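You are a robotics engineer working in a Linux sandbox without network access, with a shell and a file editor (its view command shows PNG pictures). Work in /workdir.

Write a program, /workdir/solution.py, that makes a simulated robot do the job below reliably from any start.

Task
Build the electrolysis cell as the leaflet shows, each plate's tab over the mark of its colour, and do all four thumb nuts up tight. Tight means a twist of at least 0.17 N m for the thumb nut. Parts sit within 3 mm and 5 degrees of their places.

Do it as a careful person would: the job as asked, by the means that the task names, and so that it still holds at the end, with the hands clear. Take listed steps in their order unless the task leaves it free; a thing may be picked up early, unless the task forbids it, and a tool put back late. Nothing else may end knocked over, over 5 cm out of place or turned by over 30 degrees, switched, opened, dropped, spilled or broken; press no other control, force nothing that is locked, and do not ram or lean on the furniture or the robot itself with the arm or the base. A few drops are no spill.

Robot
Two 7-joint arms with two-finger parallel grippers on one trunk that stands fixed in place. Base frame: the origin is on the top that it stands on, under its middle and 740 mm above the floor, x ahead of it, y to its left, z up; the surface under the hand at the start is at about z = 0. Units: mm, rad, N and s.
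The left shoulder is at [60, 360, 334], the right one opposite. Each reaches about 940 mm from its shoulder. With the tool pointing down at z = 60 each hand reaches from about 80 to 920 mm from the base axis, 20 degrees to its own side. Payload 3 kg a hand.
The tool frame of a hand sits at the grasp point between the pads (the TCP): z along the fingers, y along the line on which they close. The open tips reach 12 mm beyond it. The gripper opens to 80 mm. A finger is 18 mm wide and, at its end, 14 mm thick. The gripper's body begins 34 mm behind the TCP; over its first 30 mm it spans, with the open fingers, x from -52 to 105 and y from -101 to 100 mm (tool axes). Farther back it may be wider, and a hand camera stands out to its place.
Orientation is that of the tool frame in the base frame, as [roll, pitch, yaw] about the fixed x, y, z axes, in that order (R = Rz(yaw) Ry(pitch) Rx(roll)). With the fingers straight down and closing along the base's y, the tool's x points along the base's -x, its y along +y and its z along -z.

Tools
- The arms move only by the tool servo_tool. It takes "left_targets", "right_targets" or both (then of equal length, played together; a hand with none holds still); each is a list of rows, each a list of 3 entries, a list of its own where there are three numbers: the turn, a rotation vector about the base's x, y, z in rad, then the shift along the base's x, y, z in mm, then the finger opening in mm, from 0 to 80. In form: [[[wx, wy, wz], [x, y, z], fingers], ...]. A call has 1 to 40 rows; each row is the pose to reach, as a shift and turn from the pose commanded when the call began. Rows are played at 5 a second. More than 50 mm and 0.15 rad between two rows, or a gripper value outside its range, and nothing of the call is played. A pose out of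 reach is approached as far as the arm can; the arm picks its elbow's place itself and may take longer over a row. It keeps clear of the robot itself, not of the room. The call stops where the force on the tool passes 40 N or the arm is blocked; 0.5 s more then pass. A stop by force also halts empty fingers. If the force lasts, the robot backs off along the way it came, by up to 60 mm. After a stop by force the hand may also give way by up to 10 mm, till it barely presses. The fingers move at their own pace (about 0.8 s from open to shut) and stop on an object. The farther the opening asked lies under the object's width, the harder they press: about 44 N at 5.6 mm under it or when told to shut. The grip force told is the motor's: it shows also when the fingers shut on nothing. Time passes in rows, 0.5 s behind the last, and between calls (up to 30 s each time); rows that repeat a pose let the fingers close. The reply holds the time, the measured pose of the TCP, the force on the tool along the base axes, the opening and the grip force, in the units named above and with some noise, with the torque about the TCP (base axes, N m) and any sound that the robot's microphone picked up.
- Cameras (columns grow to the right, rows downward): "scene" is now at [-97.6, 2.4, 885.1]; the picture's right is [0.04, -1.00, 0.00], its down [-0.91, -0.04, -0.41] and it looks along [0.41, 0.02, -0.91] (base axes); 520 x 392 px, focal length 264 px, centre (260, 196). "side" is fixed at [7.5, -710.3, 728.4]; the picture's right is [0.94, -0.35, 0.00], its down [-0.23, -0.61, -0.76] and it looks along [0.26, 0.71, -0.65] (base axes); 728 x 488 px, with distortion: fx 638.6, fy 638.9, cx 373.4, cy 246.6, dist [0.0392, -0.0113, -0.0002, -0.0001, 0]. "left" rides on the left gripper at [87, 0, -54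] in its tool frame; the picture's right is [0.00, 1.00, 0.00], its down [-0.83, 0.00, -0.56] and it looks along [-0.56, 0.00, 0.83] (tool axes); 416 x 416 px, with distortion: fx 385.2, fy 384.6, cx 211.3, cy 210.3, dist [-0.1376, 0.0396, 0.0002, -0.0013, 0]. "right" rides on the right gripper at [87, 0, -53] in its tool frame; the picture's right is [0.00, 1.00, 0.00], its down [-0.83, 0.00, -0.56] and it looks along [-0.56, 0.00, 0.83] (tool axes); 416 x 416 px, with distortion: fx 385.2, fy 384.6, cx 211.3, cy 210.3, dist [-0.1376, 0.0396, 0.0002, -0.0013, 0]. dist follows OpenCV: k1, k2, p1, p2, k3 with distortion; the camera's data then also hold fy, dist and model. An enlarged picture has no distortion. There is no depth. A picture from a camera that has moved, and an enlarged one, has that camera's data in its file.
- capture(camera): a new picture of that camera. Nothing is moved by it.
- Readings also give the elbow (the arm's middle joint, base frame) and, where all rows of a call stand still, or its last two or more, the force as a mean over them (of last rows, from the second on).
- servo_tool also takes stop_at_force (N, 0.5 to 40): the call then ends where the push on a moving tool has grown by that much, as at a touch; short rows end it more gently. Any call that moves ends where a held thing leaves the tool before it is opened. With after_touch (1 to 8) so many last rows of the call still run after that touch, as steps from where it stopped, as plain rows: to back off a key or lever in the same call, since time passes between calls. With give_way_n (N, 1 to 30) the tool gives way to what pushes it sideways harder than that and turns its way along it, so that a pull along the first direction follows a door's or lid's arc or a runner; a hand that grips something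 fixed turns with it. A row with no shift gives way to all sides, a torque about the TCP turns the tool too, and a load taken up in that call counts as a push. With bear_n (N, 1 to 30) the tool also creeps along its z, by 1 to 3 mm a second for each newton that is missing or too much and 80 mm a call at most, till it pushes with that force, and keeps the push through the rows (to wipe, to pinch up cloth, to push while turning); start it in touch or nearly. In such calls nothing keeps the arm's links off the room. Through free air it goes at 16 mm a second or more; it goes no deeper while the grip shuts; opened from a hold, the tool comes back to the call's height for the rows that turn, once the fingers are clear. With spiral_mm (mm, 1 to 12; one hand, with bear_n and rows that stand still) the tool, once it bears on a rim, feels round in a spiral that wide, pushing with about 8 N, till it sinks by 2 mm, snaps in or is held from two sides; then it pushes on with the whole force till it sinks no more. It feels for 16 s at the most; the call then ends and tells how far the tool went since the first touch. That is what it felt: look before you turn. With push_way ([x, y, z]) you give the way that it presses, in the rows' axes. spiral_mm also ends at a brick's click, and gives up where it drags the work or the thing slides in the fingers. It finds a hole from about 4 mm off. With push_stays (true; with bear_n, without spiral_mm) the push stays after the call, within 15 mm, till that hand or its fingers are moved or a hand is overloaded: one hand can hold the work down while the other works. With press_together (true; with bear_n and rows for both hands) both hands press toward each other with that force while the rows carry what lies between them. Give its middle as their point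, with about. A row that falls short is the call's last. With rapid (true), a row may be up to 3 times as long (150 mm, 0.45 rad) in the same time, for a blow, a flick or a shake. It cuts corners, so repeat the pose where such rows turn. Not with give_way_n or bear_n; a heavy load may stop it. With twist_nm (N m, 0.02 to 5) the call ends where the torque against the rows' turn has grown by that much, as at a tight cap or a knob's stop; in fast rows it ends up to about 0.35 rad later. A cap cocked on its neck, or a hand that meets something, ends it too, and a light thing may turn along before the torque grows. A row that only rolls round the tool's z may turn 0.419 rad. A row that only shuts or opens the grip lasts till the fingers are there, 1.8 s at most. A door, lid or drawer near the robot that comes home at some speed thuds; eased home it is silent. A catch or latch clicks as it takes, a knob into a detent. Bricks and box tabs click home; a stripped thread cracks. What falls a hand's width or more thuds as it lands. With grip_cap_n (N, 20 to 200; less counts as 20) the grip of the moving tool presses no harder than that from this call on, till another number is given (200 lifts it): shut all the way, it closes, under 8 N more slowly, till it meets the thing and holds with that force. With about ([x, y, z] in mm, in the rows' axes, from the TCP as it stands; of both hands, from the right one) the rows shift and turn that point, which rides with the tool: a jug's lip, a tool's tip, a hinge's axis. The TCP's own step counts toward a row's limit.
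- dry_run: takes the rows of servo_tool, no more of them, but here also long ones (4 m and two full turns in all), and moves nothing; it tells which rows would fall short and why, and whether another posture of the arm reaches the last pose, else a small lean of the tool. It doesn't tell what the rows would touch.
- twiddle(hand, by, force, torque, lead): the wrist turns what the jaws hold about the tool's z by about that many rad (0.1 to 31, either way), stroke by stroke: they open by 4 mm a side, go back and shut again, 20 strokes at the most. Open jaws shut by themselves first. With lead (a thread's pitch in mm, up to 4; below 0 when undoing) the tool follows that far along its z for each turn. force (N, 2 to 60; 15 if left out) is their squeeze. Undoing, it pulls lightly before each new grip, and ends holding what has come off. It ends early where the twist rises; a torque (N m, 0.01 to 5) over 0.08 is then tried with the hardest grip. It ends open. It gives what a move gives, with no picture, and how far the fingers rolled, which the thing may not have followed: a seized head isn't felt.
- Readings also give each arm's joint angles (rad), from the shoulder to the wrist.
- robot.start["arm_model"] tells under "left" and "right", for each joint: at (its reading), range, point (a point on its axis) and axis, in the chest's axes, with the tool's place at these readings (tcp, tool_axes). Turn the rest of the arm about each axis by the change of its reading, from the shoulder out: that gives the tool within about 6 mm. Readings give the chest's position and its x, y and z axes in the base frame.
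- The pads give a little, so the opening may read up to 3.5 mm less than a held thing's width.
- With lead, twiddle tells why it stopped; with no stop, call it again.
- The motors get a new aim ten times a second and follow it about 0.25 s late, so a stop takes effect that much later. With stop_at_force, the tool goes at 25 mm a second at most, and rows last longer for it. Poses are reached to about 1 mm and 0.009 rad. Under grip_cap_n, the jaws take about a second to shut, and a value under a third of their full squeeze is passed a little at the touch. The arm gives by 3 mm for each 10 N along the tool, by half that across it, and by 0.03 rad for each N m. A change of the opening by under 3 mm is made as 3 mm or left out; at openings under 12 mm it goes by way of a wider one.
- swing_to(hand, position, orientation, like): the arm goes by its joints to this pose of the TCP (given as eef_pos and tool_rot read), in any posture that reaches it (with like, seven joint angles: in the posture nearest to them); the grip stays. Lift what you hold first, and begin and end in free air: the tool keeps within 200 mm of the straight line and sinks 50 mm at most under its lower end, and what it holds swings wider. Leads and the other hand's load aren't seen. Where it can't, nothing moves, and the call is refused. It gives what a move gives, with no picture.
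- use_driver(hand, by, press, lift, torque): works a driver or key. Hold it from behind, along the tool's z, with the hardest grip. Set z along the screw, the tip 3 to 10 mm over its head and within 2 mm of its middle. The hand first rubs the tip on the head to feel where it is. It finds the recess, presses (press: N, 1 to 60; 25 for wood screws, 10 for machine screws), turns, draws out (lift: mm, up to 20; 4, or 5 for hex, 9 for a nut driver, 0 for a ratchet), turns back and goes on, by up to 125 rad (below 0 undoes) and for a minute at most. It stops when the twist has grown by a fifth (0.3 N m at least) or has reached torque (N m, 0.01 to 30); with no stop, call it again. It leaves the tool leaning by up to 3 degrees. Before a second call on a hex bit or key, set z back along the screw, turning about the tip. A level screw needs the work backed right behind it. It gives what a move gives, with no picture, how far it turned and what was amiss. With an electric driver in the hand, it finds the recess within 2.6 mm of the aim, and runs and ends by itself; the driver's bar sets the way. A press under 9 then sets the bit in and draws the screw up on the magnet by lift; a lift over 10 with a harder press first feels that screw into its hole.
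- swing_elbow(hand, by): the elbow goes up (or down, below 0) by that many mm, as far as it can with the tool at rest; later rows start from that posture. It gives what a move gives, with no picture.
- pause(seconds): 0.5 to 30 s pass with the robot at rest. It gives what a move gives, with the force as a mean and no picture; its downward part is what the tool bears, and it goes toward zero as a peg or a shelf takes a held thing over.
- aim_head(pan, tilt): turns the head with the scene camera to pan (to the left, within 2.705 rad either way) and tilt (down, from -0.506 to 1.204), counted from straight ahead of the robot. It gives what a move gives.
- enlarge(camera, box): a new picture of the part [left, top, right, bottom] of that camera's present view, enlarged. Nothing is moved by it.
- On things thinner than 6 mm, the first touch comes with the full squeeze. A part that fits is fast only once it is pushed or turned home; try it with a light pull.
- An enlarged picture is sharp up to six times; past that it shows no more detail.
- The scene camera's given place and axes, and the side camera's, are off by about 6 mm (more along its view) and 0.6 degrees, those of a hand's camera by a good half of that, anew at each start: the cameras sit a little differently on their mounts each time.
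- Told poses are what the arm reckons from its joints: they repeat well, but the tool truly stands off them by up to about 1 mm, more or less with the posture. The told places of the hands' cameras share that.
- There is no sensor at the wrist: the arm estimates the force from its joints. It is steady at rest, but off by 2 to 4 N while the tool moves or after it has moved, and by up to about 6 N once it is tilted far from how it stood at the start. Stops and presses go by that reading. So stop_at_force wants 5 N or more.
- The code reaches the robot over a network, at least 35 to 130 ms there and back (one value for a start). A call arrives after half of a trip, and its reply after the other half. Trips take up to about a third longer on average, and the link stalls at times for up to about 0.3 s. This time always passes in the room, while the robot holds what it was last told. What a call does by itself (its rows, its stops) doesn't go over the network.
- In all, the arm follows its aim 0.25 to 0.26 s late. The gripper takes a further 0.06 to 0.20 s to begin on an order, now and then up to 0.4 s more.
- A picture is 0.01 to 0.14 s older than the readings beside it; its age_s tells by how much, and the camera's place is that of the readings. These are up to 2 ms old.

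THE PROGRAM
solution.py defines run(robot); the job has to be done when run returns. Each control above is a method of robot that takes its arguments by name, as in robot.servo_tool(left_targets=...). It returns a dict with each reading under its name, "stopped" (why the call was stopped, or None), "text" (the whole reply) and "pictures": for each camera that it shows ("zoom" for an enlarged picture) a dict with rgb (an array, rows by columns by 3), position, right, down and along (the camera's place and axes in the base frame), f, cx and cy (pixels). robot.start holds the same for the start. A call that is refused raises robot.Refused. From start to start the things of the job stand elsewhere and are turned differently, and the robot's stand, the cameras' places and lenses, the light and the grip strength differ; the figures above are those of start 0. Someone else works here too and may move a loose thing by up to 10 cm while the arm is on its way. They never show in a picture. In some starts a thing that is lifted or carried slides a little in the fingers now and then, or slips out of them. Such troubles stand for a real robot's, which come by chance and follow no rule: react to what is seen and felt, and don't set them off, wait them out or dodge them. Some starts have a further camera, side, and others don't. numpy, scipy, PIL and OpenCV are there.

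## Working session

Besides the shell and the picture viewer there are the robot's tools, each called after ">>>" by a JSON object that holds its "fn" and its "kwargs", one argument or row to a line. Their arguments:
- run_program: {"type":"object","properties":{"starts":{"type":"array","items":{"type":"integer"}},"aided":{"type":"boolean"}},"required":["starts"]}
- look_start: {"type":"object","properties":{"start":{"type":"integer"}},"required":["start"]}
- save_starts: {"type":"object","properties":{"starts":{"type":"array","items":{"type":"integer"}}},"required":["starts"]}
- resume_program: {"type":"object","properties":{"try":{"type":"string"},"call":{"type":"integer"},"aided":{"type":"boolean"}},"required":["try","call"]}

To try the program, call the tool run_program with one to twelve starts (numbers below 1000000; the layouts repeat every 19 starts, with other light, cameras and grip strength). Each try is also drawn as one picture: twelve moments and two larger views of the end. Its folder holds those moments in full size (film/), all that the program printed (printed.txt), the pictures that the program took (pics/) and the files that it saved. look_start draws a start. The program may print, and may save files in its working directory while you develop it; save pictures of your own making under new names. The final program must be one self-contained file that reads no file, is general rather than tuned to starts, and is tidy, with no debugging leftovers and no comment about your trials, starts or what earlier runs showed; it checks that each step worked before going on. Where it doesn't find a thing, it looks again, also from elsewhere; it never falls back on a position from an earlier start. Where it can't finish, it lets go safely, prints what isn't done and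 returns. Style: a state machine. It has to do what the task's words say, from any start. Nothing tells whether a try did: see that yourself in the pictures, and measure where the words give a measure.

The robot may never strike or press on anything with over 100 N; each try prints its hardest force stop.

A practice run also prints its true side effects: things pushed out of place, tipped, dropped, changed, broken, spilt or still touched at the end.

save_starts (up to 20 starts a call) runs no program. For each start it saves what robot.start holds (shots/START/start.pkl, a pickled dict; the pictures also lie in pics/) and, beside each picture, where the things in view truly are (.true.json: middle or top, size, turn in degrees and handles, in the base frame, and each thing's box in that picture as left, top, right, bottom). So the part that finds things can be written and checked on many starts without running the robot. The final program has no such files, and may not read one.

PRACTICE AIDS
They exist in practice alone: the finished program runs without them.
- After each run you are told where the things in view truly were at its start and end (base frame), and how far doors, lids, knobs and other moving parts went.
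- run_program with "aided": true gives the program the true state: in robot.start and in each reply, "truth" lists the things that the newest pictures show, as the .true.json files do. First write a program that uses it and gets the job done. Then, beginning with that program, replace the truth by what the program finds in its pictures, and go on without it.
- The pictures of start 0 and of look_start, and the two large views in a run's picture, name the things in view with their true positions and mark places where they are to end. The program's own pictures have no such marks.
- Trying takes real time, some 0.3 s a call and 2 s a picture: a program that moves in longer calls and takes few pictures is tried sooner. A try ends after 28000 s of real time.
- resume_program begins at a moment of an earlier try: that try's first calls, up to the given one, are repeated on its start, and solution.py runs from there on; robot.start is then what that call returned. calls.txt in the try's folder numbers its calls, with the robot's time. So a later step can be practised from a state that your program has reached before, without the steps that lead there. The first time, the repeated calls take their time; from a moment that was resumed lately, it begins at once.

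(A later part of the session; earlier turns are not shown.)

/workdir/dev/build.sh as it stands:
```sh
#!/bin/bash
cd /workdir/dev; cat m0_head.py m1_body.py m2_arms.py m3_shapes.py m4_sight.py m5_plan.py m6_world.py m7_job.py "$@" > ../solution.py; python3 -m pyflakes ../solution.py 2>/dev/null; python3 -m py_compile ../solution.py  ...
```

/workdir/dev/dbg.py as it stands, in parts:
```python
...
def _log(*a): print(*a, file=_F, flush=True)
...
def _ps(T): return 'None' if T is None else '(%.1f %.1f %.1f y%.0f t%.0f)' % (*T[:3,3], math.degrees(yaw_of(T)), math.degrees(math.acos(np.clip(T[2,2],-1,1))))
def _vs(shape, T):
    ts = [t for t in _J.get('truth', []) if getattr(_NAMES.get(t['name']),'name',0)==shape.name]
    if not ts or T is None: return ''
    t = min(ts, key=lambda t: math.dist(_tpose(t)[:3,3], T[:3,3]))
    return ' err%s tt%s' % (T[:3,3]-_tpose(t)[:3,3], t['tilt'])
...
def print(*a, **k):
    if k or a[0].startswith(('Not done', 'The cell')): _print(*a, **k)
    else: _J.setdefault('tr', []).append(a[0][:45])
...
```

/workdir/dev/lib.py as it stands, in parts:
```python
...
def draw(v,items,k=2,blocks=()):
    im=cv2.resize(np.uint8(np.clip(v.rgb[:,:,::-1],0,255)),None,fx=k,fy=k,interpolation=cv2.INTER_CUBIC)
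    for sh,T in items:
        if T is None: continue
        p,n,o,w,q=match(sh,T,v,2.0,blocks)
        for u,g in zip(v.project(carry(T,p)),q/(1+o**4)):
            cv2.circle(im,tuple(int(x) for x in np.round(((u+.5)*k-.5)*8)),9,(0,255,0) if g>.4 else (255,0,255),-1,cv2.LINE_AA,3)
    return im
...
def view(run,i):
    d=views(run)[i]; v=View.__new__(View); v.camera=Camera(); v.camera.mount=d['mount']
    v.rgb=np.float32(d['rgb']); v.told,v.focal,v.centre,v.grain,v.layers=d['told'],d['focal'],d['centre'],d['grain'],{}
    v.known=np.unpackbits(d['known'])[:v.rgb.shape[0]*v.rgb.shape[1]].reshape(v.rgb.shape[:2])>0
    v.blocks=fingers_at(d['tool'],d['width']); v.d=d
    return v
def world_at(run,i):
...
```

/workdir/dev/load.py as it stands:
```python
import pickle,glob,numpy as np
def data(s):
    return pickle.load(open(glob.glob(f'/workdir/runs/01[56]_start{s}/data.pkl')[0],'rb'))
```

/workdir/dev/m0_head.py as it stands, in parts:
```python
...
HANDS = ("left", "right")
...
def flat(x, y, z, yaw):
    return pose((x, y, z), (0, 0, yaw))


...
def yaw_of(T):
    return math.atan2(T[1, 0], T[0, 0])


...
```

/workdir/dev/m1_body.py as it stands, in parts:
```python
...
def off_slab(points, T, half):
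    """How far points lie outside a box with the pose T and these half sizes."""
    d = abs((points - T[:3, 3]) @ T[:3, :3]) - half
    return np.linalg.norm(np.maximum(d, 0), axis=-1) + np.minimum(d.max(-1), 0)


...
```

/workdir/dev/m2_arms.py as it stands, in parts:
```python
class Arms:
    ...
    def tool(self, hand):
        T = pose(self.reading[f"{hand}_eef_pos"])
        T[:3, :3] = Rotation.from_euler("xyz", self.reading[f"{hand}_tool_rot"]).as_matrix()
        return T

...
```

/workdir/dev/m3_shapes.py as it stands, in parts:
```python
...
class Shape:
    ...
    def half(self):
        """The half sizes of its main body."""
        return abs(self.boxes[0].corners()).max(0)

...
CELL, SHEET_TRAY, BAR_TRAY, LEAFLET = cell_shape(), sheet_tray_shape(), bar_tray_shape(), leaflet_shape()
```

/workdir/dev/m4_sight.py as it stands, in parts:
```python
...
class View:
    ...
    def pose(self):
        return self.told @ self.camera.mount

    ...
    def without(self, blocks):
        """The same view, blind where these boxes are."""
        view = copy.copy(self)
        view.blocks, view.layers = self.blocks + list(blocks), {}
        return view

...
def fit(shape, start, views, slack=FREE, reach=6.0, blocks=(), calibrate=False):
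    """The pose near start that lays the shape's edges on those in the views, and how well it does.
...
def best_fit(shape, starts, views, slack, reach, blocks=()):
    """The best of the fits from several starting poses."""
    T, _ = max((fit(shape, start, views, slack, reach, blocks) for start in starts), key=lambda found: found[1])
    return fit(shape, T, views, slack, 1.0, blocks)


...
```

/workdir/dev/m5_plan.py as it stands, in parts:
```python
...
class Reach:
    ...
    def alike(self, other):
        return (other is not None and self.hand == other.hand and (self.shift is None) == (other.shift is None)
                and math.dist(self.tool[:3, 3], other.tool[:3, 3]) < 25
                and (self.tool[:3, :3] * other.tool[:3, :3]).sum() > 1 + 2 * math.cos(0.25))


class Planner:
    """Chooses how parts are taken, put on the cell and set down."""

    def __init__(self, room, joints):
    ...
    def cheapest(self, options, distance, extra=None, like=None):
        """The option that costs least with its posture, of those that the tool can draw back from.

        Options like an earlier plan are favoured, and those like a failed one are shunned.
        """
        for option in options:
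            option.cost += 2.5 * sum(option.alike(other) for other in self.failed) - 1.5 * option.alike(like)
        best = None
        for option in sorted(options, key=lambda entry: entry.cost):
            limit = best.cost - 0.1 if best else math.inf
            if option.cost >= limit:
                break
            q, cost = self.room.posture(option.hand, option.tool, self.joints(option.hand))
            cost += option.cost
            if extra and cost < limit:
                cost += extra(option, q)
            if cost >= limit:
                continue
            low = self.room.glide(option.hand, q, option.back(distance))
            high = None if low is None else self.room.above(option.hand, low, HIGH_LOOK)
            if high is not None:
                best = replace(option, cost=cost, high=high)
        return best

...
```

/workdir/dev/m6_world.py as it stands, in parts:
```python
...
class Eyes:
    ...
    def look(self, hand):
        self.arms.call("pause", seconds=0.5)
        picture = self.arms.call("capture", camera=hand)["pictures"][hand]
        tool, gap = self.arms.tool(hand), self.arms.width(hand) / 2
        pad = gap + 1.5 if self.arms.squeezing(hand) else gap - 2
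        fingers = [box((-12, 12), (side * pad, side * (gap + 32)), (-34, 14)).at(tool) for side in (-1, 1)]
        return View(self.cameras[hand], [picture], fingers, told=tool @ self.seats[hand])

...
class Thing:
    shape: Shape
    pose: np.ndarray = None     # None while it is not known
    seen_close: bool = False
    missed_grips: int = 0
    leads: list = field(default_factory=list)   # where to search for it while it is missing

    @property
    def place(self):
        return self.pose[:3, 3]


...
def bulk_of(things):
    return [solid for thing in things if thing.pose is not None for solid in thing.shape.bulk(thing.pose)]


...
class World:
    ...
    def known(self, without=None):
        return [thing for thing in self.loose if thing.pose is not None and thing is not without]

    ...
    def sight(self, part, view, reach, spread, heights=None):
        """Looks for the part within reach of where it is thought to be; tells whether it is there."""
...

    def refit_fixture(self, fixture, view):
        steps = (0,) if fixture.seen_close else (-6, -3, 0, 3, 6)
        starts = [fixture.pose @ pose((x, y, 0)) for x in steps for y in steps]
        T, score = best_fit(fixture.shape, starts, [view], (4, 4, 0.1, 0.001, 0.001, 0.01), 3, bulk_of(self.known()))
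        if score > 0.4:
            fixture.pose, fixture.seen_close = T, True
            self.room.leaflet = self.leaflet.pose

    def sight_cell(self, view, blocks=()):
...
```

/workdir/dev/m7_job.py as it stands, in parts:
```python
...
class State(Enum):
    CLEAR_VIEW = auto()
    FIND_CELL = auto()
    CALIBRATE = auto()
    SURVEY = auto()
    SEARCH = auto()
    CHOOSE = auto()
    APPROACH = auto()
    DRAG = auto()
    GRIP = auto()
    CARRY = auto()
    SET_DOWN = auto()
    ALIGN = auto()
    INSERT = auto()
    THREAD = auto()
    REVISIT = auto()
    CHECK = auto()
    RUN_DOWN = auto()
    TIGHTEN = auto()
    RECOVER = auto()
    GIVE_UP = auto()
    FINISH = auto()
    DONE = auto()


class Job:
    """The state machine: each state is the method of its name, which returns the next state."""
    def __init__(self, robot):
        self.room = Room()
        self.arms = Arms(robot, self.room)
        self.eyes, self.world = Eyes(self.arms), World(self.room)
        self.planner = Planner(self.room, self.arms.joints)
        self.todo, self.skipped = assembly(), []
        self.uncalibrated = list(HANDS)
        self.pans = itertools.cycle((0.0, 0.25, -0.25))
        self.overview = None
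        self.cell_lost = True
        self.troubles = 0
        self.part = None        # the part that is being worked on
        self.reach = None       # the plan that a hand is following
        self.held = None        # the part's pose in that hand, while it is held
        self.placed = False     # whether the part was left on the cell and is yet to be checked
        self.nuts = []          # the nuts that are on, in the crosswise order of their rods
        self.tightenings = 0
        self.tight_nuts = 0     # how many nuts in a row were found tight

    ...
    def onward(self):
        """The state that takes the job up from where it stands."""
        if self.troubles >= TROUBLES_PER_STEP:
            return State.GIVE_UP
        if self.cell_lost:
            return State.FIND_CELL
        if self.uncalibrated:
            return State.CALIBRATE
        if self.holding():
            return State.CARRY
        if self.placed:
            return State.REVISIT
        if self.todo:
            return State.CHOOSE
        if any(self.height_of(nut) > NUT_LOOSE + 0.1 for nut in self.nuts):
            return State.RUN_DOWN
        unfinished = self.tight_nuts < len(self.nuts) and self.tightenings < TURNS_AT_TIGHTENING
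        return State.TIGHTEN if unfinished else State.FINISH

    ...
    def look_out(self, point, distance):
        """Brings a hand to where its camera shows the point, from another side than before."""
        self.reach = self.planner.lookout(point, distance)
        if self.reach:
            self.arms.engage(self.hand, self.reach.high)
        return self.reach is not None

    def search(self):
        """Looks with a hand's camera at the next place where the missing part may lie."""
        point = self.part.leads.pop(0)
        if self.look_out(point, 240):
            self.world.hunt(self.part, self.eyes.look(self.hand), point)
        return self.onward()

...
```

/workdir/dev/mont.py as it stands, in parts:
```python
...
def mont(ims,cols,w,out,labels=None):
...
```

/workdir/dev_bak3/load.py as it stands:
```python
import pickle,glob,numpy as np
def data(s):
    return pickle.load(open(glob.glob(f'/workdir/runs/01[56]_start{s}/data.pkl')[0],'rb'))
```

```bash
cd /workdir/dev; cat > t28.py <<'E'
from lib import *
for i in (8,9,10,11,12,13,14,16):
    d,room,W,part,step=world_at('029_start37',i); v=view('029_start37',i)
    bl=bulk_of(W.known()); out=[]
    for y in range(358,380,2):
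        T,s=fit(SHEET_TRAY,flat(310,y,0,0),[v],(4,4,0.1,0.001,0.001,0.01),3,bl)
        T2,s2=fit(SHEET_TRAY,T,[v],(4,4,0.1,0.001,0.001,0.01),1,bl)
        out.append(f'{T2[1,3]:.0f}:{s:.2f}/{s2:.2f}')
    print(i,' '.join(out))
d,room,W,part,step=world_at('029_start37',8)
for t in W.known(): print(t.shape.name,t.place.round())
ims=[]
for i in (8,10,12,9):
    v=view('029_start37',i); ims.append(draw(v,[(SHEET_TRAY,flat(310,370,0,0))],blocks=bulk_of(world_at('029_start37',i)[2].known())))
mont(ims,2,640,'/workdir/v/a.png',list('abcd'))
E
python3 t28.py
```

```text
8 359:0.41/0.41 359:0.42/0.42 365:0.52/0.52 365:0.52/0.52 365:0.52/0.52 370:0.50/0.50 370:0.49/0.49 370:0.49/0.50 376:0.47/0.47 376:0.47/0.47 376:0.47/0.47
9 358:0.41/0.41 360:0.41/0.41 361:0.44/0.44 364:0.40/0.40 366:0.38/0.38 369:0.42/0.42 369:0.42/0.42 373:0.38/0.38 375:0.48/0.48 375:0.48/0.48 378:0.44/0.45
10 356:0.40/0.40 362:0.42/0.42 362:0.42/0.42 362:0.42/0.42 364:0.34/0.34 371:0.44/0.40 371:0.40/0.40 371:0.40/0.40 377:0.43/0.43 377:0.43/0.43 377:0.42/0.42
11 357:0.20/0.20 358:0.23/0.23 362:0.20/0.20 364:0.25/0.25 370:0.32/0.32 370:0.32/0.32 370:0.32/0.32 370:0.32/0.32 376:0.28/0.28 376:0.28/0.28 376:0.28/0.28
12 357:0.48/0.48 363:0.43/0.43 363:0.43/0.43 363:0.43/0.43 363:0.43/0.43 371:0.50/0.49 371:0.48/0.49 371:0.49/0.49 377:0.44/0.44 377:0.44/0.44 377:0.44/0.44
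13 357:0.21/0.23 358:0.21/0.24 362:0.24/0.24 365:0.21/0.21 367:0.22/0.22 370:0.29/0.29 370:0.29/0.29 370:0.29/0.29 376:0.32/0.32 376:0.32/0.32 376:0.32/0.32
14 357:0.46/0.46 357:0.44/0.46 363:0.46/0.46 363:0.46/0.45 364:0.55/0.55 370:0.51/0.52 370:0.51/0.51 370:0.52/0.52 376:0.47/0.46 376:0.47/0.46 377:0.53/0.54
16 357:0.36/0.36 363:0.44/0.45 363:0.44/0.44 363:0.44/0.44 364:0.45/0.45 371:0.50/0.50 371:0.50/0.50 371:0.50/0.50 377:0.46/0.48 377:0.46/0.48 377:0.46/0.47
gasket [402. 322.  15.]
anode plate [313. 306.   5.]
membrane frame [305. 449.   6.]
cathode plate [213. 324.   5.]
gasket [219. 458.   6.]
top block [ 312. -204.   28.]
clamp bar [344. -96.   8.]
clamp bar [ 361. -156.    8.]
thumb nut [298.  -6.   7.]
thumb nut [ 339. -236.   11.]
thumb nut [280.  69.   7.]
thumb nut [427.  63.   8.]
```

View /workdir/v/a.png

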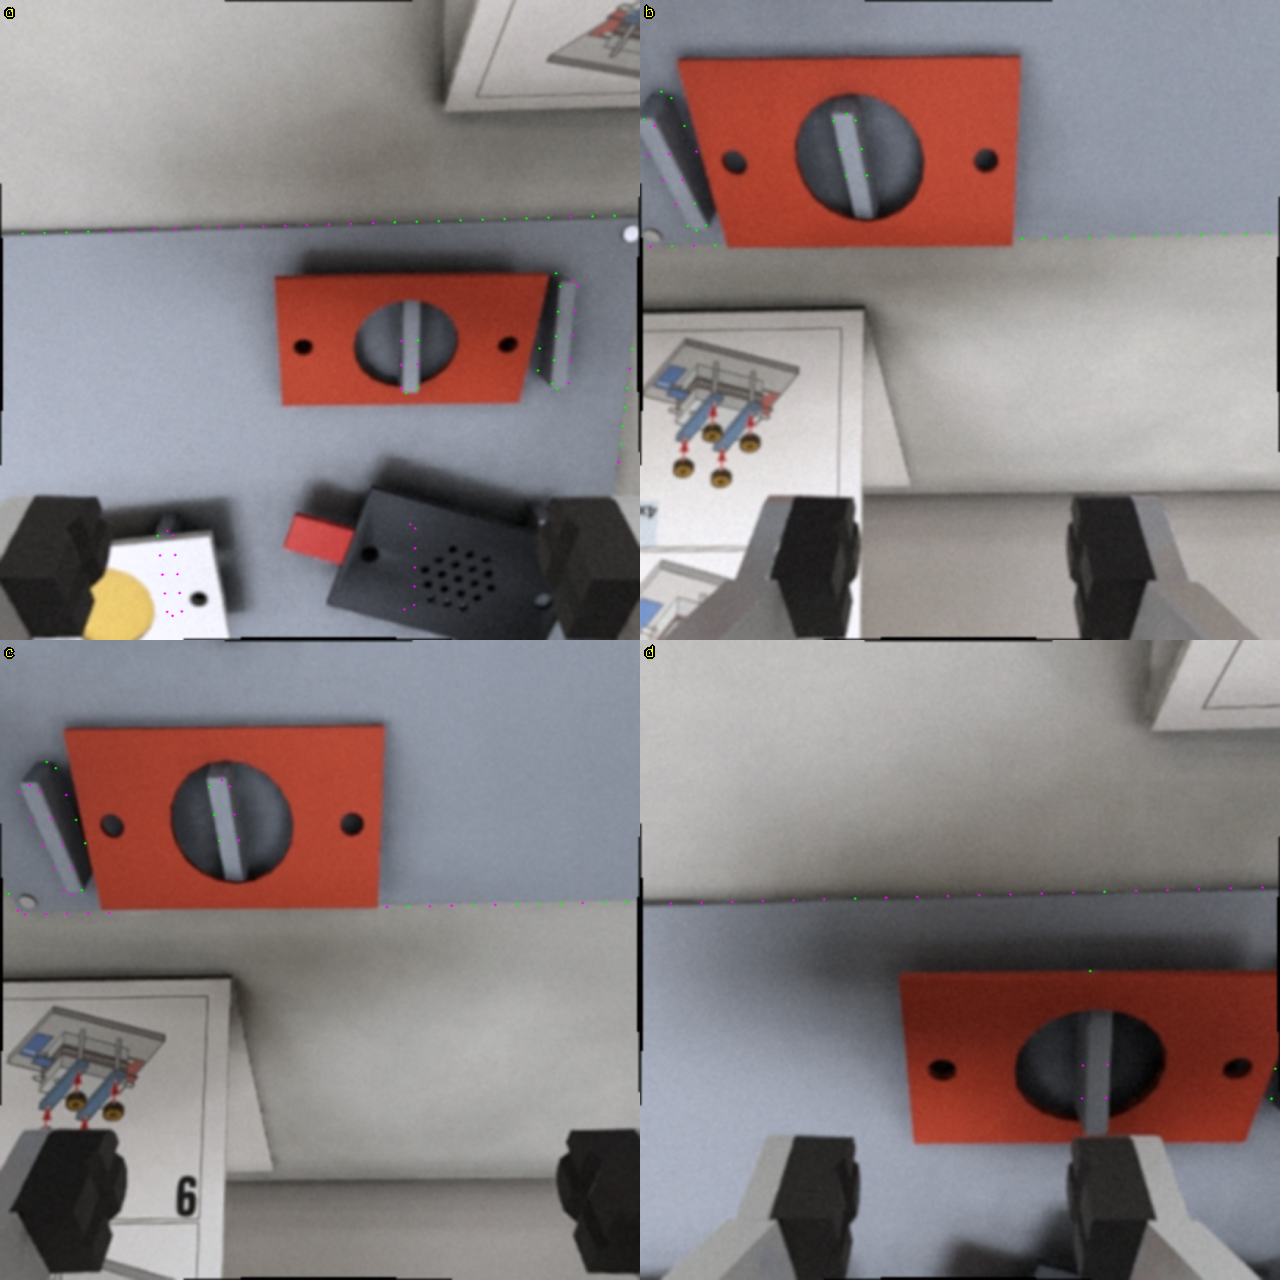

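```bash
cd /workdir/dev; cp -r ../dev ../dev_bak4 2>/dev/null; python3 - <<'E'
import re
def sub(f,a,b):
    s=open(f).read(); assert s.count(a)==1,(f,a,s.count(a)); open(f,'w').write(s.replace(a,b))
sub('m5_plan.py','''                and (self.tool[:3, :3] * other.tool[:3, :3]).sum() > 1 + 2 * math.cos(0.25))
''','''                and (self.tool[:3, :3] * other.tool[:3, :3]).sum() > 1 + 2 * math.cos(0.25))

    def same_spots(self, other):
        """Whether the fingers, of either hand, come down at the same spots."""
        return math.dist(self.tool[:2, 3], other.tool[:2, 3]) < 7 and abs(self.tool[:3, 1] @ other.tool[:3, 1]) > 0.95
''')
sub('m5_plan.py','''            option.cost += 2.5 * sum(option.alike(other) for other in self.failed) - 1.5 * option.alike(like)
''','''            option.cost += sum(1.5 * option.alike(other) + 2 * option.same_spots(other) for other in self.failed)
            option.cost -= 1.5 * option.alike(like)
''')
sub('m6_world.py','''    leads: list = field(default_factory=list)   # where to search for it while it is missing
''','''    leads: list = field(default_factory=list)   # where to search for it while it is missing
    portrait: View = None       # of a fixture, the first view in which a hand's camera found it
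''')
sub('m6_world.py','''    def refit_fixture(self, fixture, view):
        steps = (0,) if fixture.seen_close else (-6, -3, 0, 3, 6)
        starts = [fixture.pose @ pose((x, y, 0)) for x in steps for y in steps]
        T, score = best_fit(fixture.shape, starts, [view], (4, 4, 0.1, 0.001, 0.001, 0.01), 3, bulk_of(self.known()))
        if score > 0.4:
            fixture.pose, fixture.seen_close = T, True
            self.room.leaflet = self.leaflet.pose
''','''    def sight_tray(self, tray, view):
        """Measures a tray and the things on it, in a view of all of it."""
        for thing in self.known():
            if off_slab(thing.place, tray.pose, tray.shape.half) < 30:
                self.sight(thing, view, 24, 0.2, (5, 20))
        self.refit_fixture(tray, view)

    def refit_fixture(self, fixture, view):
        view = view.without(bulk_of(self.known()))
        views, steps = ([view, fixture.portrait], (0,)) if fixture.portrait else ([view], range(-9, 10, 3))
        starts = [fixture.pose @ pose((x, y, 0)) for x in steps for y in steps]
        T, score = best_fit(fixture.shape, starts, views, (4, 4, 0.1, 0.001, 0.001, 0.01), 3)
        if score > 0.4:
            fixture.pose, fixture.portrait = T, views[-1]
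            self.room.leaflet = self.leaflet.pose
''')
sub('m7_job.py','''    SURVEY = auto()
''','''    INSPECT = auto()
    SURVEY = auto()
''')
sub('m7_job.py','''        self.uncalibrated = list(HANDS)
''','''        self.uncalibrated, self.uninspected = list(HANDS), list(self.world.trays)
''')
sub('m7_job.py','''            return State.CALIBRATE
        if self.holding''','''            return State.CALIBRATE
        if self.uninspected:
            return State.INSPECT
        if self.holding''')
sub('m7_job.py','''    def search(self):
''','''    def inspect(self):
        """Looks at a whole tray with a hand's camera: from close by, its ridges are too much alike."""
        tray = self.uninspected.pop(0)
        if tray.pose is not None and self.look_out(tray.place, 3 * tray.shape.half[1]):
            self.world.sight_tray(tray, self.eyes.look(self.hand))
        return self.onward()

    def search(self):
''')
E
grep -n "seen_close" m*.py
cat > e13.py <<'E'

def _stop(self):
    print_ = _print
    print_(' '.join(_ps(t.pose) for t in self.world.trays))
    for t in self.world.loose: _log('  LOOSE', t.shape.name, _ps(t.pose), t.seen_close, _vs(t.shape, t.pose))
    self.todo = []; self.tight_nuts = 4
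    return State.DONE
Job.choose = _stop
E
./build.sh dbg.py e13.py
```

```text
m6_world.py:46:    seen_close: bool = False
m6_world.py:115:        if not part.seen_close:
m6_world.py:117:        part.pose, part.seen_close, part.leads = None, False, [np.r_[part.place[:2], 10]]
m6_world.py:209:            part.pose, part.seen_close, part.leads = self.rested(part, T, view.eye, 6), True, []
m6_world.py:217:        part.pose, part.seen_close = self.rested(part, T, view.eye, 3.5), True
m6_world.py:225:            if math.dist(thing.place, part.place) < 130 and view.shows(thing.place[None])[0] and not thing.seen_close:
2469 ../solution.py
```

>>> {"fn": "run_program", "kwargs": {
  "starts": [37,56,41,42,45,46,47,48,49,50],
  "aided": true
}}

```text
start 37: the program ran to its end; ended at 67 s after 45 calls; force stops 0; side effects: none; picture: runs/030_start37/film.png
truly, at the start (base frame, mm): cell base middle [166.0, 77.0, 40.0], turned -105.0 degrees; cell gasket middle [214.0, 453.0, 20.0], turned -90.0 degrees; anode plate middle [311.0, 314.0, 20.0], turned -110.0 degrees; membrane frame middle [298.0, 443.0, 20.0], turned -85.0 degrees; cathode plate middle [207.0, 309.0, 20.0], turned -94.0 degrees; cell gasket middle [403.0, 324.0, 14.0], turned -91.0 degrees; top cell block middle [200.0, -163.0, 9.0], turned 127.0 degrees; clamp bar middle [340.0, -95.0, 18.0], turned -89.0 degrees; clamp bar middle [356.0, -154.0, 18.0], turned -96.0 degrees; thumb nut middle [427.0, 63.0, 8.0], turned -38.0 degrees; thumb nut middle [340.0, -236.0, 12.0], turned 55.0 degrees; thumb nut middle [280.0, 69.0, 8.0], turned 165.0 degrees; thumb nut middle [298.0, -6.0, 8.0], turned -131.0 degrees; leaflet middle [579.0, 100.0, 133.0], turned -90.0 degrees
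truly, at the end (base frame, mm): cell base middle [166.0, 77.0, 40.0], turned -105.0 degrees; cell gasket middle [214.0, 453.0, 20.0], turned -90.0 degrees; anode plate middle [311.0, 314.0, 20.0], turned -110.0 degrees; membrane frame middle [298.0, 443.0, 20.0], turned -85.0 degrees; cathode plate middle [207.0, 309.0, 20.0], turned -94.0 degrees; cell gasket middle [403.0, 324.0, 14.0], turned -91.0 degrees; top cell block middle [200.0, -163.0, 9.0], turned 127.0 degrees; clamp bar middle [340.0, -95.0, 18.0], turned -89.0 degrees; clamp bar middle [356.0, -154.0, 18.0], turned -96.0 degrees; thumb nut middle [427.0, 63.0, 8.0], turned -38.0 degrees; thumb nut middle [340.0, -236.0, 12.0], turned 55.0 degrees; thumb nut middle [280.0, 69.0, 8.0], turned 165.0 degrees; thumb nut middle [298.0, -6.0, 8.0], turned -131.0 degrees; leaflet middle [579.0, 100.0, 133.0], turned -90.0 degrees
(310.6 368.8 -0.0 y-1 t0) (369.7 -149.9 -0.1 y-0 t0)
The cell is built and its four nuts are tight.

start 56: the program ran to its end; ended at 71 s after 46 calls; force stops 0; side effects: none; picture: runs/030_start56/film.png
truly, at the start (base frame, mm): cell base middle [166.0, 77.0, 40.0], turned -105.0 degrees; cell gasket middle [214.0, 453.0, 20.0], turned -90.0 degrees; anode plate middle [311.0, 314.0, 20.0], turned -110.0 degrees; membrane frame middle [298.0, 443.0, 20.0], turned -85.0 degrees; cathode plate middle [207.0, 309.0, 20.0], turned -94.0 degrees; cell gasket middle [403.0, 324.0, 14.0], turned -91.0 degrees; top cell block middle [200.0, -163.0, 9.0], turned 127.0 degrees; clamp bar middle [340.0, -95.0, 18.0], turned -89.0 degrees; clamp bar middle [356.0, -154.0, 18.0], turned -96.0 degrees; thumb nut middle [427.0, 63.0, 8.0], turned -38.0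 degrees; thumb nut middle [340.0, -236.0, 12.0], turned 55.0 degrees; thumb nut middle [280.0, 69.0, 8.0], turned 165.0 degrees; thumb nut middle [298.0, -6.0, 8.0], turned -131.0 degrees; leaflet middle [579.0, 100.0, 133.0], turned -90.0 degrees
truly, at the end (base frame, mm): cell base middle [166.0, 77.0, 40.0], turned -105.0 degrees; cell gasket middle [214.0, 453.0, 20.0], turned -90.0 degrees; anode plate middle [311.0, 314.0, 20.0], turned -110.0 degrees; membrane frame middle [298.0, 443.0, 20.0], turned -85.0 degrees; cathode plate middle [207.0, 309.0, 20.0], turned -94.0 degrees; cell gasket middle [403.0, 324.0, 14.0], turned -91.0 degrees; top cell block middle [200.0, -163.0, 9.0], turned 127.0 degrees; clamp bar middle [340.0, -95.0, 18.0], turned -89.0 degrees; clamp bar middle [356.0, -154.0, 18.0], turned -96.0 degrees; thumb nut middle [427.0, 63.0, 8.0], turned -38.0 degrees; thumb nut middle [340.0, -236.0, 12.0], turned 55.0 degrees; thumb nut middle [280.0, 69.0, 8.0], turned 165.0 degrees; thumb nut middle [298.0, -6.0, 8.0], turned -131.0 degrees; leaflet middle [579.0, 100.0, 133.0], turned -90.0 degrees
(310.1 370.1 0.0 y-0 t0) (369.6 -149.8 -0.0 y0 t0)
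The cell is built and its four nuts are tight.

start 41: the program ran to its end; ended at 82 s after 48 calls; force stops 0; side effects: none; picture: runs/030_start41/film.png
truly, at the start (base frame, mm): cell base middle [180.0, -79.0, 40.0], turned 1.0 degrees; cell gasket middle [237.0, 298.0, 19.0], turned -90.0 degrees; anode plate middle [319.0, 148.0, 20.0], turned -86.0 degrees; membrane frame middle [362.0, 302.0, 6.0], turned -91.0 degrees; cathode plate middle [223.0, 173.0, 20.0], turned -89.0 degrees; cell gasket middle [403.0, 166.0, 17.0], turned -93.0 degrees; top cell block middle [154.0, -234.0, 9.0], turned -51.0 degrees; clamp bar middle [355.0, -284.0, 18.0], turned -81.0 degrees; clamp bar middle [350.0, -351.0, 18.0], turned -94.0 degrees; thumb nut middle [325.0, -58.0, 8.0], turned 67.0 degrees; thumb nut middle [294.0, -197.0, 12.0], turned 3.0 degrees; thumb nut middle [318.0, -430.0, 8.0], turned 173.0 degrees; thumb nut middle [398.0, -42.0, 8.0], turned 33.0 degrees; leaflet middle [550.0, -123.0, 133.0], turned -92.0 degrees
truly, at the end (base frame, mm): cell base middle [180.0, -79.0, 40.0], turned 1.0 degrees; cell gasket middle [237.0, 298.0, 19.0], turned -90.0 degrees; anode plate middle [319.0, 148.0, 20.0], turned -86.0 degrees; membrane frame middle [362.0, 302.0, 6.0], turned -91.0 degrees; cathode plate middle [223.0, 173.0, 20.0], turned -89.0 degrees; cell gasket middle [403.0, 166.0, 17.0], turned -93.0 degrees; top cell block middle [154.0, -234.0, 9.0], turned -51.0 degrees; clamp bar middle [355.0, -284.0, 18.0], turned -81.0 degrees; clamp bar middle [350.0, -351.0, 18.0], turned -94.0 degrees; thumb nut middle [325.0, -58.0, 8.0], turned 67.0 degrees; thumb nut middle [294.0, -197.0, 12.0], turned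 3.0 degrees; thumb nut middle [318.0, -430.0, 8.0], turned 173.0 degrees; thumb nut middle [398.0, -42.0, 8.0], turned 33.0 degrees; leaflet middle [550.0, -123.0, 133.0], turned -92.0 degrees
(310.3 218.7 -0.0 y-0 t0) (370.3 -299.9 -0.1 y-0 t0)
The cell is built and its four nuts are tight.

start 42: the program ran to its end; ended at 62 s after 44 calls; force stops 0; side effects: none; picture: runs/030_start42/film.png
truly, at the start (base frame, mm): cell base middle [301.0, 121.0, 40.0], turned 138.0 degrees; cell gasket middle [293.0, 455.0, 16.0], turned -87.0 degrees; anode plate middle [370.0, 308.0, 20.0], turned -94.0 degrees; membrane frame middle [441.0, 456.0, 6.0], turned -90.0 degrees; cathode plate middle [286.0, 302.0, 19.0], turned -92.0 degrees; cell gasket middle [451.0, 294.0, 20.0], turned -90.0 degrees; top cell block middle [469.0, 141.0, 9.0], turned -78.0 degrees; clamp bar middle [434.0, -140.0, 15.0], turned -91.0 degrees; clamp bar middle [412.0, -185.0, 18.0], turned -88.0 degrees; thumb nut middle [182.0, -226.0, 8.0], turned 40.0 degrees; thumb nut middle [122.0, -71.0, 8.0], turned 172.0 degrees; thumb nut middle [236.0, -3.0, 8.0], turned 1.0 degrees; thumb nut middle [422.0, -75.0, 12.0], turned 29.0 degrees; leaflet middle [632.0, 37.0, 133.0], turned -90.0 degrees
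truly, at the end (base frame, mm): cell base middle [301.0, 121.0, 40.0], turned 138.0 degrees; cell gasket middle [293.0, 455.0, 16.0], turned -87.0 degrees; anode plate middle [370.0, 308.0, 20.0], turned -94.0 degrees; membrane frame middle [441.0, 456.0, 6.0], turned -90.0 degrees; cathode plate middle [286.0, 302.0, 19.0], turned -92.0 degrees; cell gasket middle [451.0, 294.0, 20.0], turned -90.0 degrees; top cell block middle [469.0, 141.0, 9.0], turned -78.0 degrees; clamp bar middle [434.0, -140.0, 15.0], turned -91.0 degrees; clamp bar middle [412.0, -185.0, 18.0], turned -88.0 degrees; thumb nut middle [182.0, -226.0, 8.0], turned 40.0 degrees; thumb nut middle [122.0, -71.0, 8.0], turned 172.0 degrees; thumb nut middle [236.0, -3.0, 8.0], turned 1.0 degrees; thumb nut middle [422.0, -75.0, 12.0], turned 29.0 degrees; leaflet middle [632.0, 37.0, 133.0], turned -90.0 degrees
(359.9 369.3 0.0 y-0 t0) (419.5 -149.9 -0.1 y-0 t0)
The cell is built and its four nuts are tight.

start 45: the program ran to its end; ended at 70 s after 45 calls; force stops 0; side effects: none; picture: runs/030_start45/film.png
truly, at the start (base frame, mm): cell base middle [274.0, 65.0, 40.0], turned -131.0 degrees; cell gasket middle [215.0, 395.0, 20.0], turned -90.0 degrees; anode plate middle [316.0, 271.0, 20.0], turned -84.0 degrees; membrane frame middle [306.0, 401.0, 20.0], turned -84.0 degrees; cathode plate middle [223.0, 270.0, 20.0], turned -82.0 degrees; cell gasket middle [405.0, 245.0, 20.0], turned -90.0 degrees; top cell block middle [172.0, -184.0, 9.0], turned 68.0 degrees; clamp bar middle [340.0, -172.0, 18.0], turned -92.0 degrees; clamp bar middle [372.0, -228.0, 17.0], turned -88.0 degrees; thumb nut middle [350.0, -358.0, 8.0], turned 118.0 degrees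; thumb nut middle [128.0, 29.0, 8.0], turned -97.0 degrees; thumb nut middle [100.0, -33.0, 8.0], turned -166.0 degrees; thumb nut middle [405.0, 18.0, 8.0], turned -179.0 degrees; leaflet middle [570.0, -32.0, 133.0], turned -93.0 degrees
truly, at the end (base frame, mm): cell base middle [274.0, 65.0, 40.0], turned -131.0 degrees; cell gasket middle [215.0, 395.0, 20.0], turned -90.0 degrees; anode plate middle [316.0, 271.0, 20.0], turned -84.0 degrees; membrane frame middle [306.0, 401.0, 20.0], turned -84.0 degrees; cathode plate middle [223.0, 270.0, 20.0], turned -82.0 degrees; cell gasket middle [405.0, 245.0, 20.0], turned -90.0 degrees; top cell block middle [172.0, -184.0, 9.0], turned 68.0 degrees; clamp bar middle [340.0, -172.0, 18.0], turned -92.0 degrees; clamp bar middle [372.0, -228.0, 17.0], turned -88.0 degrees; thumb nut middle [350.0, -358.0, 8.0], turned 118.0 degrees; thumb nut middle [128.0, 29.0, 8.0], turned -97.0 degrees; thumb nut middle [100.0, -33.0, 8.0], turned -166.0 degrees; thumb nut middle [405.0, 18.0, 8.0], turned -179.0 degrees; leaflet middle [570.0, -32.0, 133.0], turned -93.0 degrees
(309.0 321.0 -0.0 y0 t0) (369.6 -200.6 -0.1 y0 t0)
The cell is built and its four nuts are tight.

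start 46: the program ran to its end; ended at 66 s after 45 calls; force stops 0; side effects: none; picture: runs/030_start46/film.png
truly, at the start (base frame, mm): cell base middle [194.0, -54.0, 40.0], turned 101.0 degrees; cell gasket middle [278.0, 352.0, 20.0], turned -95.0 degrees; anode plate middle [360.0, 207.0, 20.0], turned -90.0 degrees; membrane frame middle [383.0, 336.0, 19.0], turned -110.0 degrees; cathode plate middle [277.0, 220.0, 20.0], turned -82.0 degrees; cell gasket middle [452.0, 214.0, 18.0], turned -76.0 degrees; top cell block middle [380.0, -37.0, 9.0], turned 73.0 degrees; clamp bar middle [417.0, -175.0, 8.0], turned -105.0 degrees; clamp bar middle [414.0, -310.0, 18.0], turned -68.0 degrees; thumb nut middle [587.0, -328.0, 8.0], turned -136.0 degrees; thumb nut middle [269.0, -350.0, 8.0], turned -109.0 degrees; thumb nut middle [193.0, -292.0, 8.0], turned 55.0 degrees; thumb nut middle [259.0, -204.0, 8.0], turned -140.0 degrees; leaflet middle [625.0, 76.0, 133.0], turned -91.0 degrees
truly, at the end (base frame, mm): cell base middle [194.0, -54.0, 40.0], turned 101.0 degrees; cell gasket middle [278.0, 352.0, 20.0], turned -95.0 degrees; anode plate middle [360.0, 207.0, 20.0], turned -90.0 degrees; membrane frame middle [383.0, 336.0, 19.0], turned -110.0 degrees; cathode plate middle [277.0, 220.0, 20.0], turned -82.0 degrees; cell gasket middle [452.0, 214.0, 18.0], turned -76.0 degrees; top cell block middle [380.0, -37.0, 9.0], turned 73.0 degrees; clamp bar middle [417.0, -175.0, 8.0], turned -105.0 degrees; clamp bar middle [414.0, -310.0, 18.0], turned -68.0 degrees; thumb nut middle [587.0, -328.0, 8.0], turned -136.0 degrees; thumb nut middle [269.0, -350.0, 8.0], turned -109.0 degrees; thumb nut middle [193.0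, -292.0, 8.0], turned 55.0 degrees; thumb nut middle [259.0, -204.0, 8.0], turned -140.0 degrees; leaflet middle [625.0, 76.0, 133.0], turned -91.0 degrees
(358.5 269.1 -0.1 y0 t0) (419.5 -250.4 0.0 y0 t0)
The cell is built and its four nuts are tight.

start 47: the program ran to its end; ended at 72 s after 46 calls; force stops 0; side effects: none; picture: runs/030_start47/film.png
truly, at the start (base frame, mm): cell base middle [159.0, 124.0, 40.0], turned -175.0 degrees; cell gasket middle [261.0, 452.0, 20.0], turned -94.0 degrees; anode plate middle [368.0, 321.0, 20.0], turned -95.0 degrees; membrane frame middle [438.0, 457.0, 6.0], turned -89.0 degrees; cathode plate middle [279.0, 305.0, 20.0], turned -93.0 degrees; cell gasket middle [455.0, 295.0, 20.0], turned -90.0 degrees; top cell block middle [125.0, -162.0, 9.0], turned -31.0 degrees; clamp bar middle [405.0, -97.0, 18.0], turned -100.0 degrees; clamp bar middle [407.0, -201.0, 18.0], turned -97.0 degrees; thumb nut middle [254.0, -89.0, 8.0], turned -172.0 degrees; thumb nut middle [448.0, 127.0, 8.0], turned 137.0 degrees; thumb nut middle [533.0, -223.0, 8.0], turned 172.0 degrees; thumb nut middle [464.0, -149.0, 12.0], turned -2.0 degrees; leaflet middle [606.0, 138.0, 133.0], turned -88.0 degrees
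truly, at the end (base frame, mm): cell base middle [159.0, 124.0, 40.0], turned -175.0 degrees; cell gasket middle [261.0, 452.0, 20.0], turned -94.0 degrees; anode plate middle [368.0, 321.0, 20.0], turned -95.0 degrees; membrane frame middle [438.0, 457.0, 6.0], turned -89.0 degrees; cathode plate middle [279.0, 305.0, 20.0], turned -93.0 degrees; cell gasket middle [455.0, 295.0, 20.0], turned -90.0 degrees; top cell block middle [125.0, -162.0, 9.0], turned -31.0 degrees; clamp bar middle [405.0, -97.0, 18.0], turned -100.0 degrees; clamp bar middle [407.0, -201.0, 18.0], turned -97.0 degrees; thumb nut middle [254.0, -89.0, 8.0], turned -172.0 degrees; thumb nut middle [448.0, 127.0, 8.0], turned 137.0 degrees; thumb nut middle [533.0, -223.0, 8.0], turned 172.0 degrees; thumb nut middle [464.0, -149.0, 12.0], turned -2.0 degrees; leaflet middle [606.0, 138.0, 133.0], turned -88.0 degrees
(359.9 369.9 -0.1 y-0 t0) (419.4 -149.5 -0.1 y0 t0)
The cell is built and its four nuts are tight.

start 48: the program ran to its end; ended at 66 s after 45 calls; force stops 0; side effects: none; picture: runs/030_start48/film.png
truly, at the start (base frame, mm): cell base middle [200.0, 37.0, 40.0], turned 8.0 degrees; cell gasket middle [267.0, 345.0, 20.0], turned -98.0 degrees; anode plate middle [366.0, 207.0, 20.0], turned -74.0 degrees; membrane frame middle [366.0, 343.0, 20.0], turned -99.0 degrees; cathode plate middle [265.0, 193.0, 20.0], turned -90.0 degrees; cell gasket middle [468.0, 192.0, 20.0], turned -88.0 degrees; top cell block middle [161.0, -217.0, 9.0], turned -27.0 degrees; clamp bar middle [399.0, -193.0, 18.0], turned -85.0 degrees; clamp bar middle [432.0, -237.0, 15.0], turned -93.0 degrees; thumb nut middle [468.0, -27.0, 8.0], turned 45.0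 degrees; thumb nut middle [356.0, -384.0, 8.0], turned 20.0 degrees; thumb nut middle [320.0, 29.0, 8.0], turned 148.0 degrees; thumb nut middle [411.0, 2.0, 8.0], turned -5.0 degrees; leaflet middle [629.0, 0.0, 133.0], turned -90.0 degrees
truly, at the end (base frame, mm): cell base middle [200.0, 37.0, 40.0], turned 8.0 degrees; cell gasket middle [267.0, 345.0, 20.0], turned -98.0 degrees; anode plate middle [366.0, 207.0, 20.0], turned -74.0 degrees; membrane frame middle [366.0, 343.0, 20.0], turned -99.0 degrees; cathode plate middle [265.0, 193.0, 20.0], turned -90.0 degrees; cell gasket middle [468.0, 192.0, 20.0], turned -88.0 degrees; top cell block middle [161.0, -217.0, 9.0], turned -27.0 degrees; clamp bar middle [399.0, -193.0, 18.0], turned -85.0 degrees; clamp bar middle [432.0, -237.0, 15.0], turned -93.0 degrees; thumb nut middle [468.0, -27.0, 8.0], turned 45.0 degrees; thumb nut middle [356.0, -384.0, 8.0], turned 20.0 degrees; thumb nut middle [320.0, 29.0, 8.0], turned 148.0 degrees; thumb nut middle [411.0, 2.0, 8.0], turned -5.0 degrees; leaflet middle [629.0, 0.0, 133.0], turned -90.0 degrees
(359.2 269.5 -0.1 y-0 t0) (419.5 -250.0 -0.0 y-0 t0)
The cell is built and its four nuts are tight.

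start 49: the program ran to its end; ended at 64 s after 44 calls; force stops 0; side effects: none; picture: runs/030_start49/film.png
truly, at the start (base frame, mm): cell base middle [276.0, -14.0, 40.0], turned -88.0 degrees; cell gasket middle [290.0, 354.0, 18.0], turned -88.0 degrees; anode plate middle [376.0, 199.0, 20.0], turned -90.0 degrees; membrane frame middle [438.0, 354.0, 6.0], turned -91.0 degrees; cathode plate middle [264.0, 201.0, 20.0], turned -89.0 degrees; cell gasket middle [453.0, 222.0, 14.0], turned -90.0 degrees; top cell block middle [96.0, -219.0, 9.0], turned -98.0 degrees; clamp bar middle [416.0, -172.0, 8.0], turned -100.0 degrees; clamp bar middle [407.0, -306.0, 18.0], turned -90.0 degrees; thumb nut middle [587.0, -276.0, 8.0], turned -46.0 degrees; thumb nut middle [187.0, -129.0, 8.0], turned 23.0 degrees; thumb nut middle [331.0, -406.0, 8.0], turned 27.0 degrees; thumb nut middle [391.0, 40.0, 8.0], turned -141.0 degrees; leaflet middle [619.0, -26.0, 133.0], turned -86.0 degrees
truly, at the end (base frame, mm): cell base middle [276.0, -14.0, 40.0], turned -88.0 degrees; cell gasket middle [290.0, 354.0, 18.0], turned -88.0 degrees; anode plate middle [376.0, 199.0, 20.0], turned -90.0 degrees; membrane frame middle [438.0, 354.0, 6.0], turned -91.0 degrees; cathode plate middle [264.0, 201.0, 20.0], turned -89.0 degrees; cell gasket middle [453.0, 222.0, 14.0], turned -90.0 degrees; top cell block middle [96.0, -219.0, 9.0], turned -98.0 degrees; clamp bar middle [416.0, -172.0, 8.0], turned -100.0 degrees; clamp bar middle [407.0, -306.0, 18.0], turned -90.0 degrees; thumb nut middle [587.0, -276.0, 8.0], turned -46.0 degrees; thumb nut middle [187.0, -129.0, 8.0], turned 23.0 degrees; thumb nut middle [331.0, -406.0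, 8.0], turned 27.0 degrees; thumb nut middle [391.0, 40.0, 8.0], turned -141.0 degrees; leaflet middle [619.0, -26.0, 133.0], turned -86.0 degrees
(360.0 269.7 0.0 y-0 t0) (420.0 -250.6 0.0 y-0 t0)
The cell is built and its four nuts are tight.

start 50: the program ran to its end; ended at 64 s after 44 calls; force stops 0; side effects: none; picture: runs/030_start50/film.png
truly, at the start (base frame, mm): cell base middle [306.0, 14.0, 40.0], turned -90.0 degrees; cell gasket middle [264.0, 343.0, 20.0], turned -100.0 degrees; anode plate middle [375.0, 216.0, 20.0], turned -89.0 degrees; membrane frame middle [373.0, 342.0, 20.0], turned -87.0 degrees; cathode plate middle [259.0, 209.0, 20.0], turned -94.0 degrees; cell gasket middle [457.0, 197.0, 20.0], turned -84.0 degrees; top cell block middle [150.0, 94.0, 9.0], turned 103.0 degrees; clamp bar middle [390.0, -254.0, 18.0], turned -89.0 degrees; clamp bar middle [421.0, -305.0, 17.0], turned -99.0 degrees; thumb nut middle [422.0, -46.0, 8.0], turned -172.0 degrees; thumb nut middle [139.0, -169.0, 8.0], turned 92.0 degrees; thumb nut middle [491.0, -253.0, 12.0], turned -151.0 degrees; thumb nut middle [533.0, -348.0, 8.0], turned 80.0 degrees; leaflet middle [629.0, 0.0, 133.0], turned -90.0 degrees
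truly, at the end (base frame, mm): cell base middle [306.0, 14.0, 40.0], turned -90.0 degrees; cell gasket middle [264.0, 343.0, 20.0], turned -100.0 degrees; anode plate middle [375.0, 216.0, 20.0], turned -89.0 degrees; membrane frame middle [373.0, 342.0, 20.0], turned -87.0 degrees; cathode plate middle [259.0, 209.0, 20.0], turned -94.0 degrees; cell gasket middle [457.0, 197.0, 20.0], turned -84.0 degrees; top cell block middle [150.0, 94.0, 9.0], turned 103.0 degrees; clamp bar middle [390.0, -254.0, 18.0], turned -89.0 degrees; clamp bar middle [421.0, -305.0, 17.0], turned -99.0 degrees; thumb nut middle [422.0, -46.0, 8.0], turned -172.0 degrees; thumb nut middle [139.0, -169.0, 8.0], turned 92.0 degrees; thumb nut middle [491.0, -253.0, 12.0], turned -151.0 degrees; thumb nut middle [533.0, -348.0, 8.0], turned 80.0 degrees; leaflet middle [629.0, 0.0, 133.0], turned -90.0 degrees
(358.6 269.5 -0.1 y0 t0) (419.7 -250.3 0.0 y0 t0)
The cell is built and its four nuts are tight.
```

```bash
cd /workdir/runs; for d in 030_*; do echo $d $(grep "best_fit .* tray" $d/log.txt | awk '{print $NF}') $(grep LOOSE $d/log.txt | python3 -c "
import sys,re
for l in sys.stdin:
    m=re.search(r'LOOSE (\w+).* t(\d+)\) (\w+) +err\[(.*)\] tt(\d+)',l)
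    if not m: print(l.split()[1][:3]+':none',end=' '); continue
    e=[float(x) for x in m[4].split()]; d=sum(x*x for x in e)**.5
    if d>3 or abs(int(m[2])-int(m[5]))>4: print(m[1][:3]+('' if m[3]=='True' else '?')+':%.0f,%.0f,%.0f/%s-%s'%(*e,m[2],m[5]),end=' ')
"); done
```

```text
030_start37 0.58 0.62 ano:-0,3,-5/0-0 cat:-2,5,-6/0-0 gas:-1,5,-5/0-0 cla:1,3,-5/0-0 cla:1,3,-6/4-0
030_start41 0.62 0.65 cat:-1,-3,-5/0-0 top?:-2,3,3/4-0 cla:-1,1,-4/6-0 cla:-1,3,-6/5-0
030_start42 0.68 0.70 gas:1,2,-4/0-0 top?:-4,-0,0/0-0 cla:-0,1,-3/5-8 cla:-0,1,-3/4-0 thu?:4,3,-0/0-0 thu?:4,1,-0/0-0
030_start45 0.65 0.72 gas:6,6,-7/0-0 mem:2,8,-6/0-0 cat:0,4,-5/0-0 cla:-2,-2,-4/7-0 thu?:5,-2,-0/0-0
030_start46 0.68 0.83 ano:1,1,-4/0-0 cat:-0,3,-6/0-0 cla:3,-2,-7/4-0
030_start47 0.69 0.66 gas:-2,7,-6/0-0 cat:-2,7,-9/0-0 thu?:-4,1,-0/0-0
030_start48 0.64 0.76 mem:2,5,-4/0-0 gas:6,4,-8/0-0 cla:2,2,-8/7-0
030_start49 0.80 0.82 top?:-1,1,3/6-0 cla:2,-2,-6/10-0
030_start50 0.59 0.79 ano:1,2,-5/0-0 mem:3,9,-8/0-0 gas:3,2,-5/0-0 cla:1,-1,-4/0-0
030_start56 0.62 0.63 ano:-1,4,-6/0-0 cat:-3,6,-7/0-0 top?:109,-41,16/21-0 cla:0,3,-7/4-0 cla:1,3,-7/4-0
```

```bash
cd /workdir/dev; python3 - <<'E'
def sub(f,a,b):
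    s=open(f).read(); assert s.count(a)==1,(f,a,s.count(a)); open(f,'w').write(s.replace(a,b))
sub('m6_world.py','''    def sight_tray(self, tray, view):
        """Measures a tray and the things on it, in a view of all of it."""
        for thing in self.known():
            if off_slab(thing.place, tray.pose, tray.shape.half) < 30:
                self.sight(thing, view, 24, 0.2, (5, 20))
        self.refit_fixture(tray, view)

''','')
sub('m7_job.py','self.world.sight_tray(tray,','self.world.refit_fixture(tray,')
E
cat > t29.py <<'E'
from lib import *
import time
for s in (37,56,41,42,45,46,47,48,49,50):
    r=f'030_start{s}'; out=[]
    for k,i in enumerate([i for i,d in enumerate(views(r)) if d['state']=='inspect']):
        d,room,W,part,step=world_at(r,i); t=W.trays[k]; a=t.place[:2].round(); t0=time.time()
        W.refit_fixture(t,view(r,i)); out.append(f'{a}->{t.place[:2].round(1)} y{math.degrees(yaw_of(t.pose)):.1f} {t.portrait is not None} {time.time()-t0:.0f}s')
    print(s,*out)
E
python3 t29.py
```

```text
37 [310. 369.]->[310.6 368.7] y-0.5 True 2s [ 370. -150.]->[ 369.7 -149.9] y-0.2 True 1s
56 [311. 364.]->[310.1 370. ] y-0.1 True 2s [ 368. -149.]->[ 369.7 -151.6] y-0.2 True 1s
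41 [315. 219.]->[310.3 219. ] y-0.1 True 2s [ 367. -300.]->[ 370.3 -299.8] y-0.4 True 2s
42 [354. 363.]->[359.9 369.3] y-0.2 True 2s [ 419. -145.]->[ 419.6 -149.9] y-0.1 True 1s
45 [308. 323.]->[309. 321.] y0.4 True 2s [ 373. -200.]->[ 369.6 -200.6] y0.1 True 2s
46 [358. 267.]->[358.5 269.1] y0.0 True 2s [ 419. -250.]->[ 419.5 -250.4] y0.2 True 2s
47 [361. 370.]->[359.9 369.9] y-0.1 True 2s [ 418. -149.]->[ 419.5 -149.5] y0.0 True 2s
48 [362. 268.]->[359.3 269.5] y0.0 True 2s [ 418. -251.]->[ 419.5 -250. ] y-0.1 True 2s
49 [360. 269.]->[360.1 269.7] y-0.2 True 2s [ 421. -251.]->[ 420.  -250.6] y-0.1 True 2s
50 [359. 268.]->[358.7 269.5] y0.1 True 2s [ 420. -248.]->[ 419.7 -250.3] y0.1 True 2s
```

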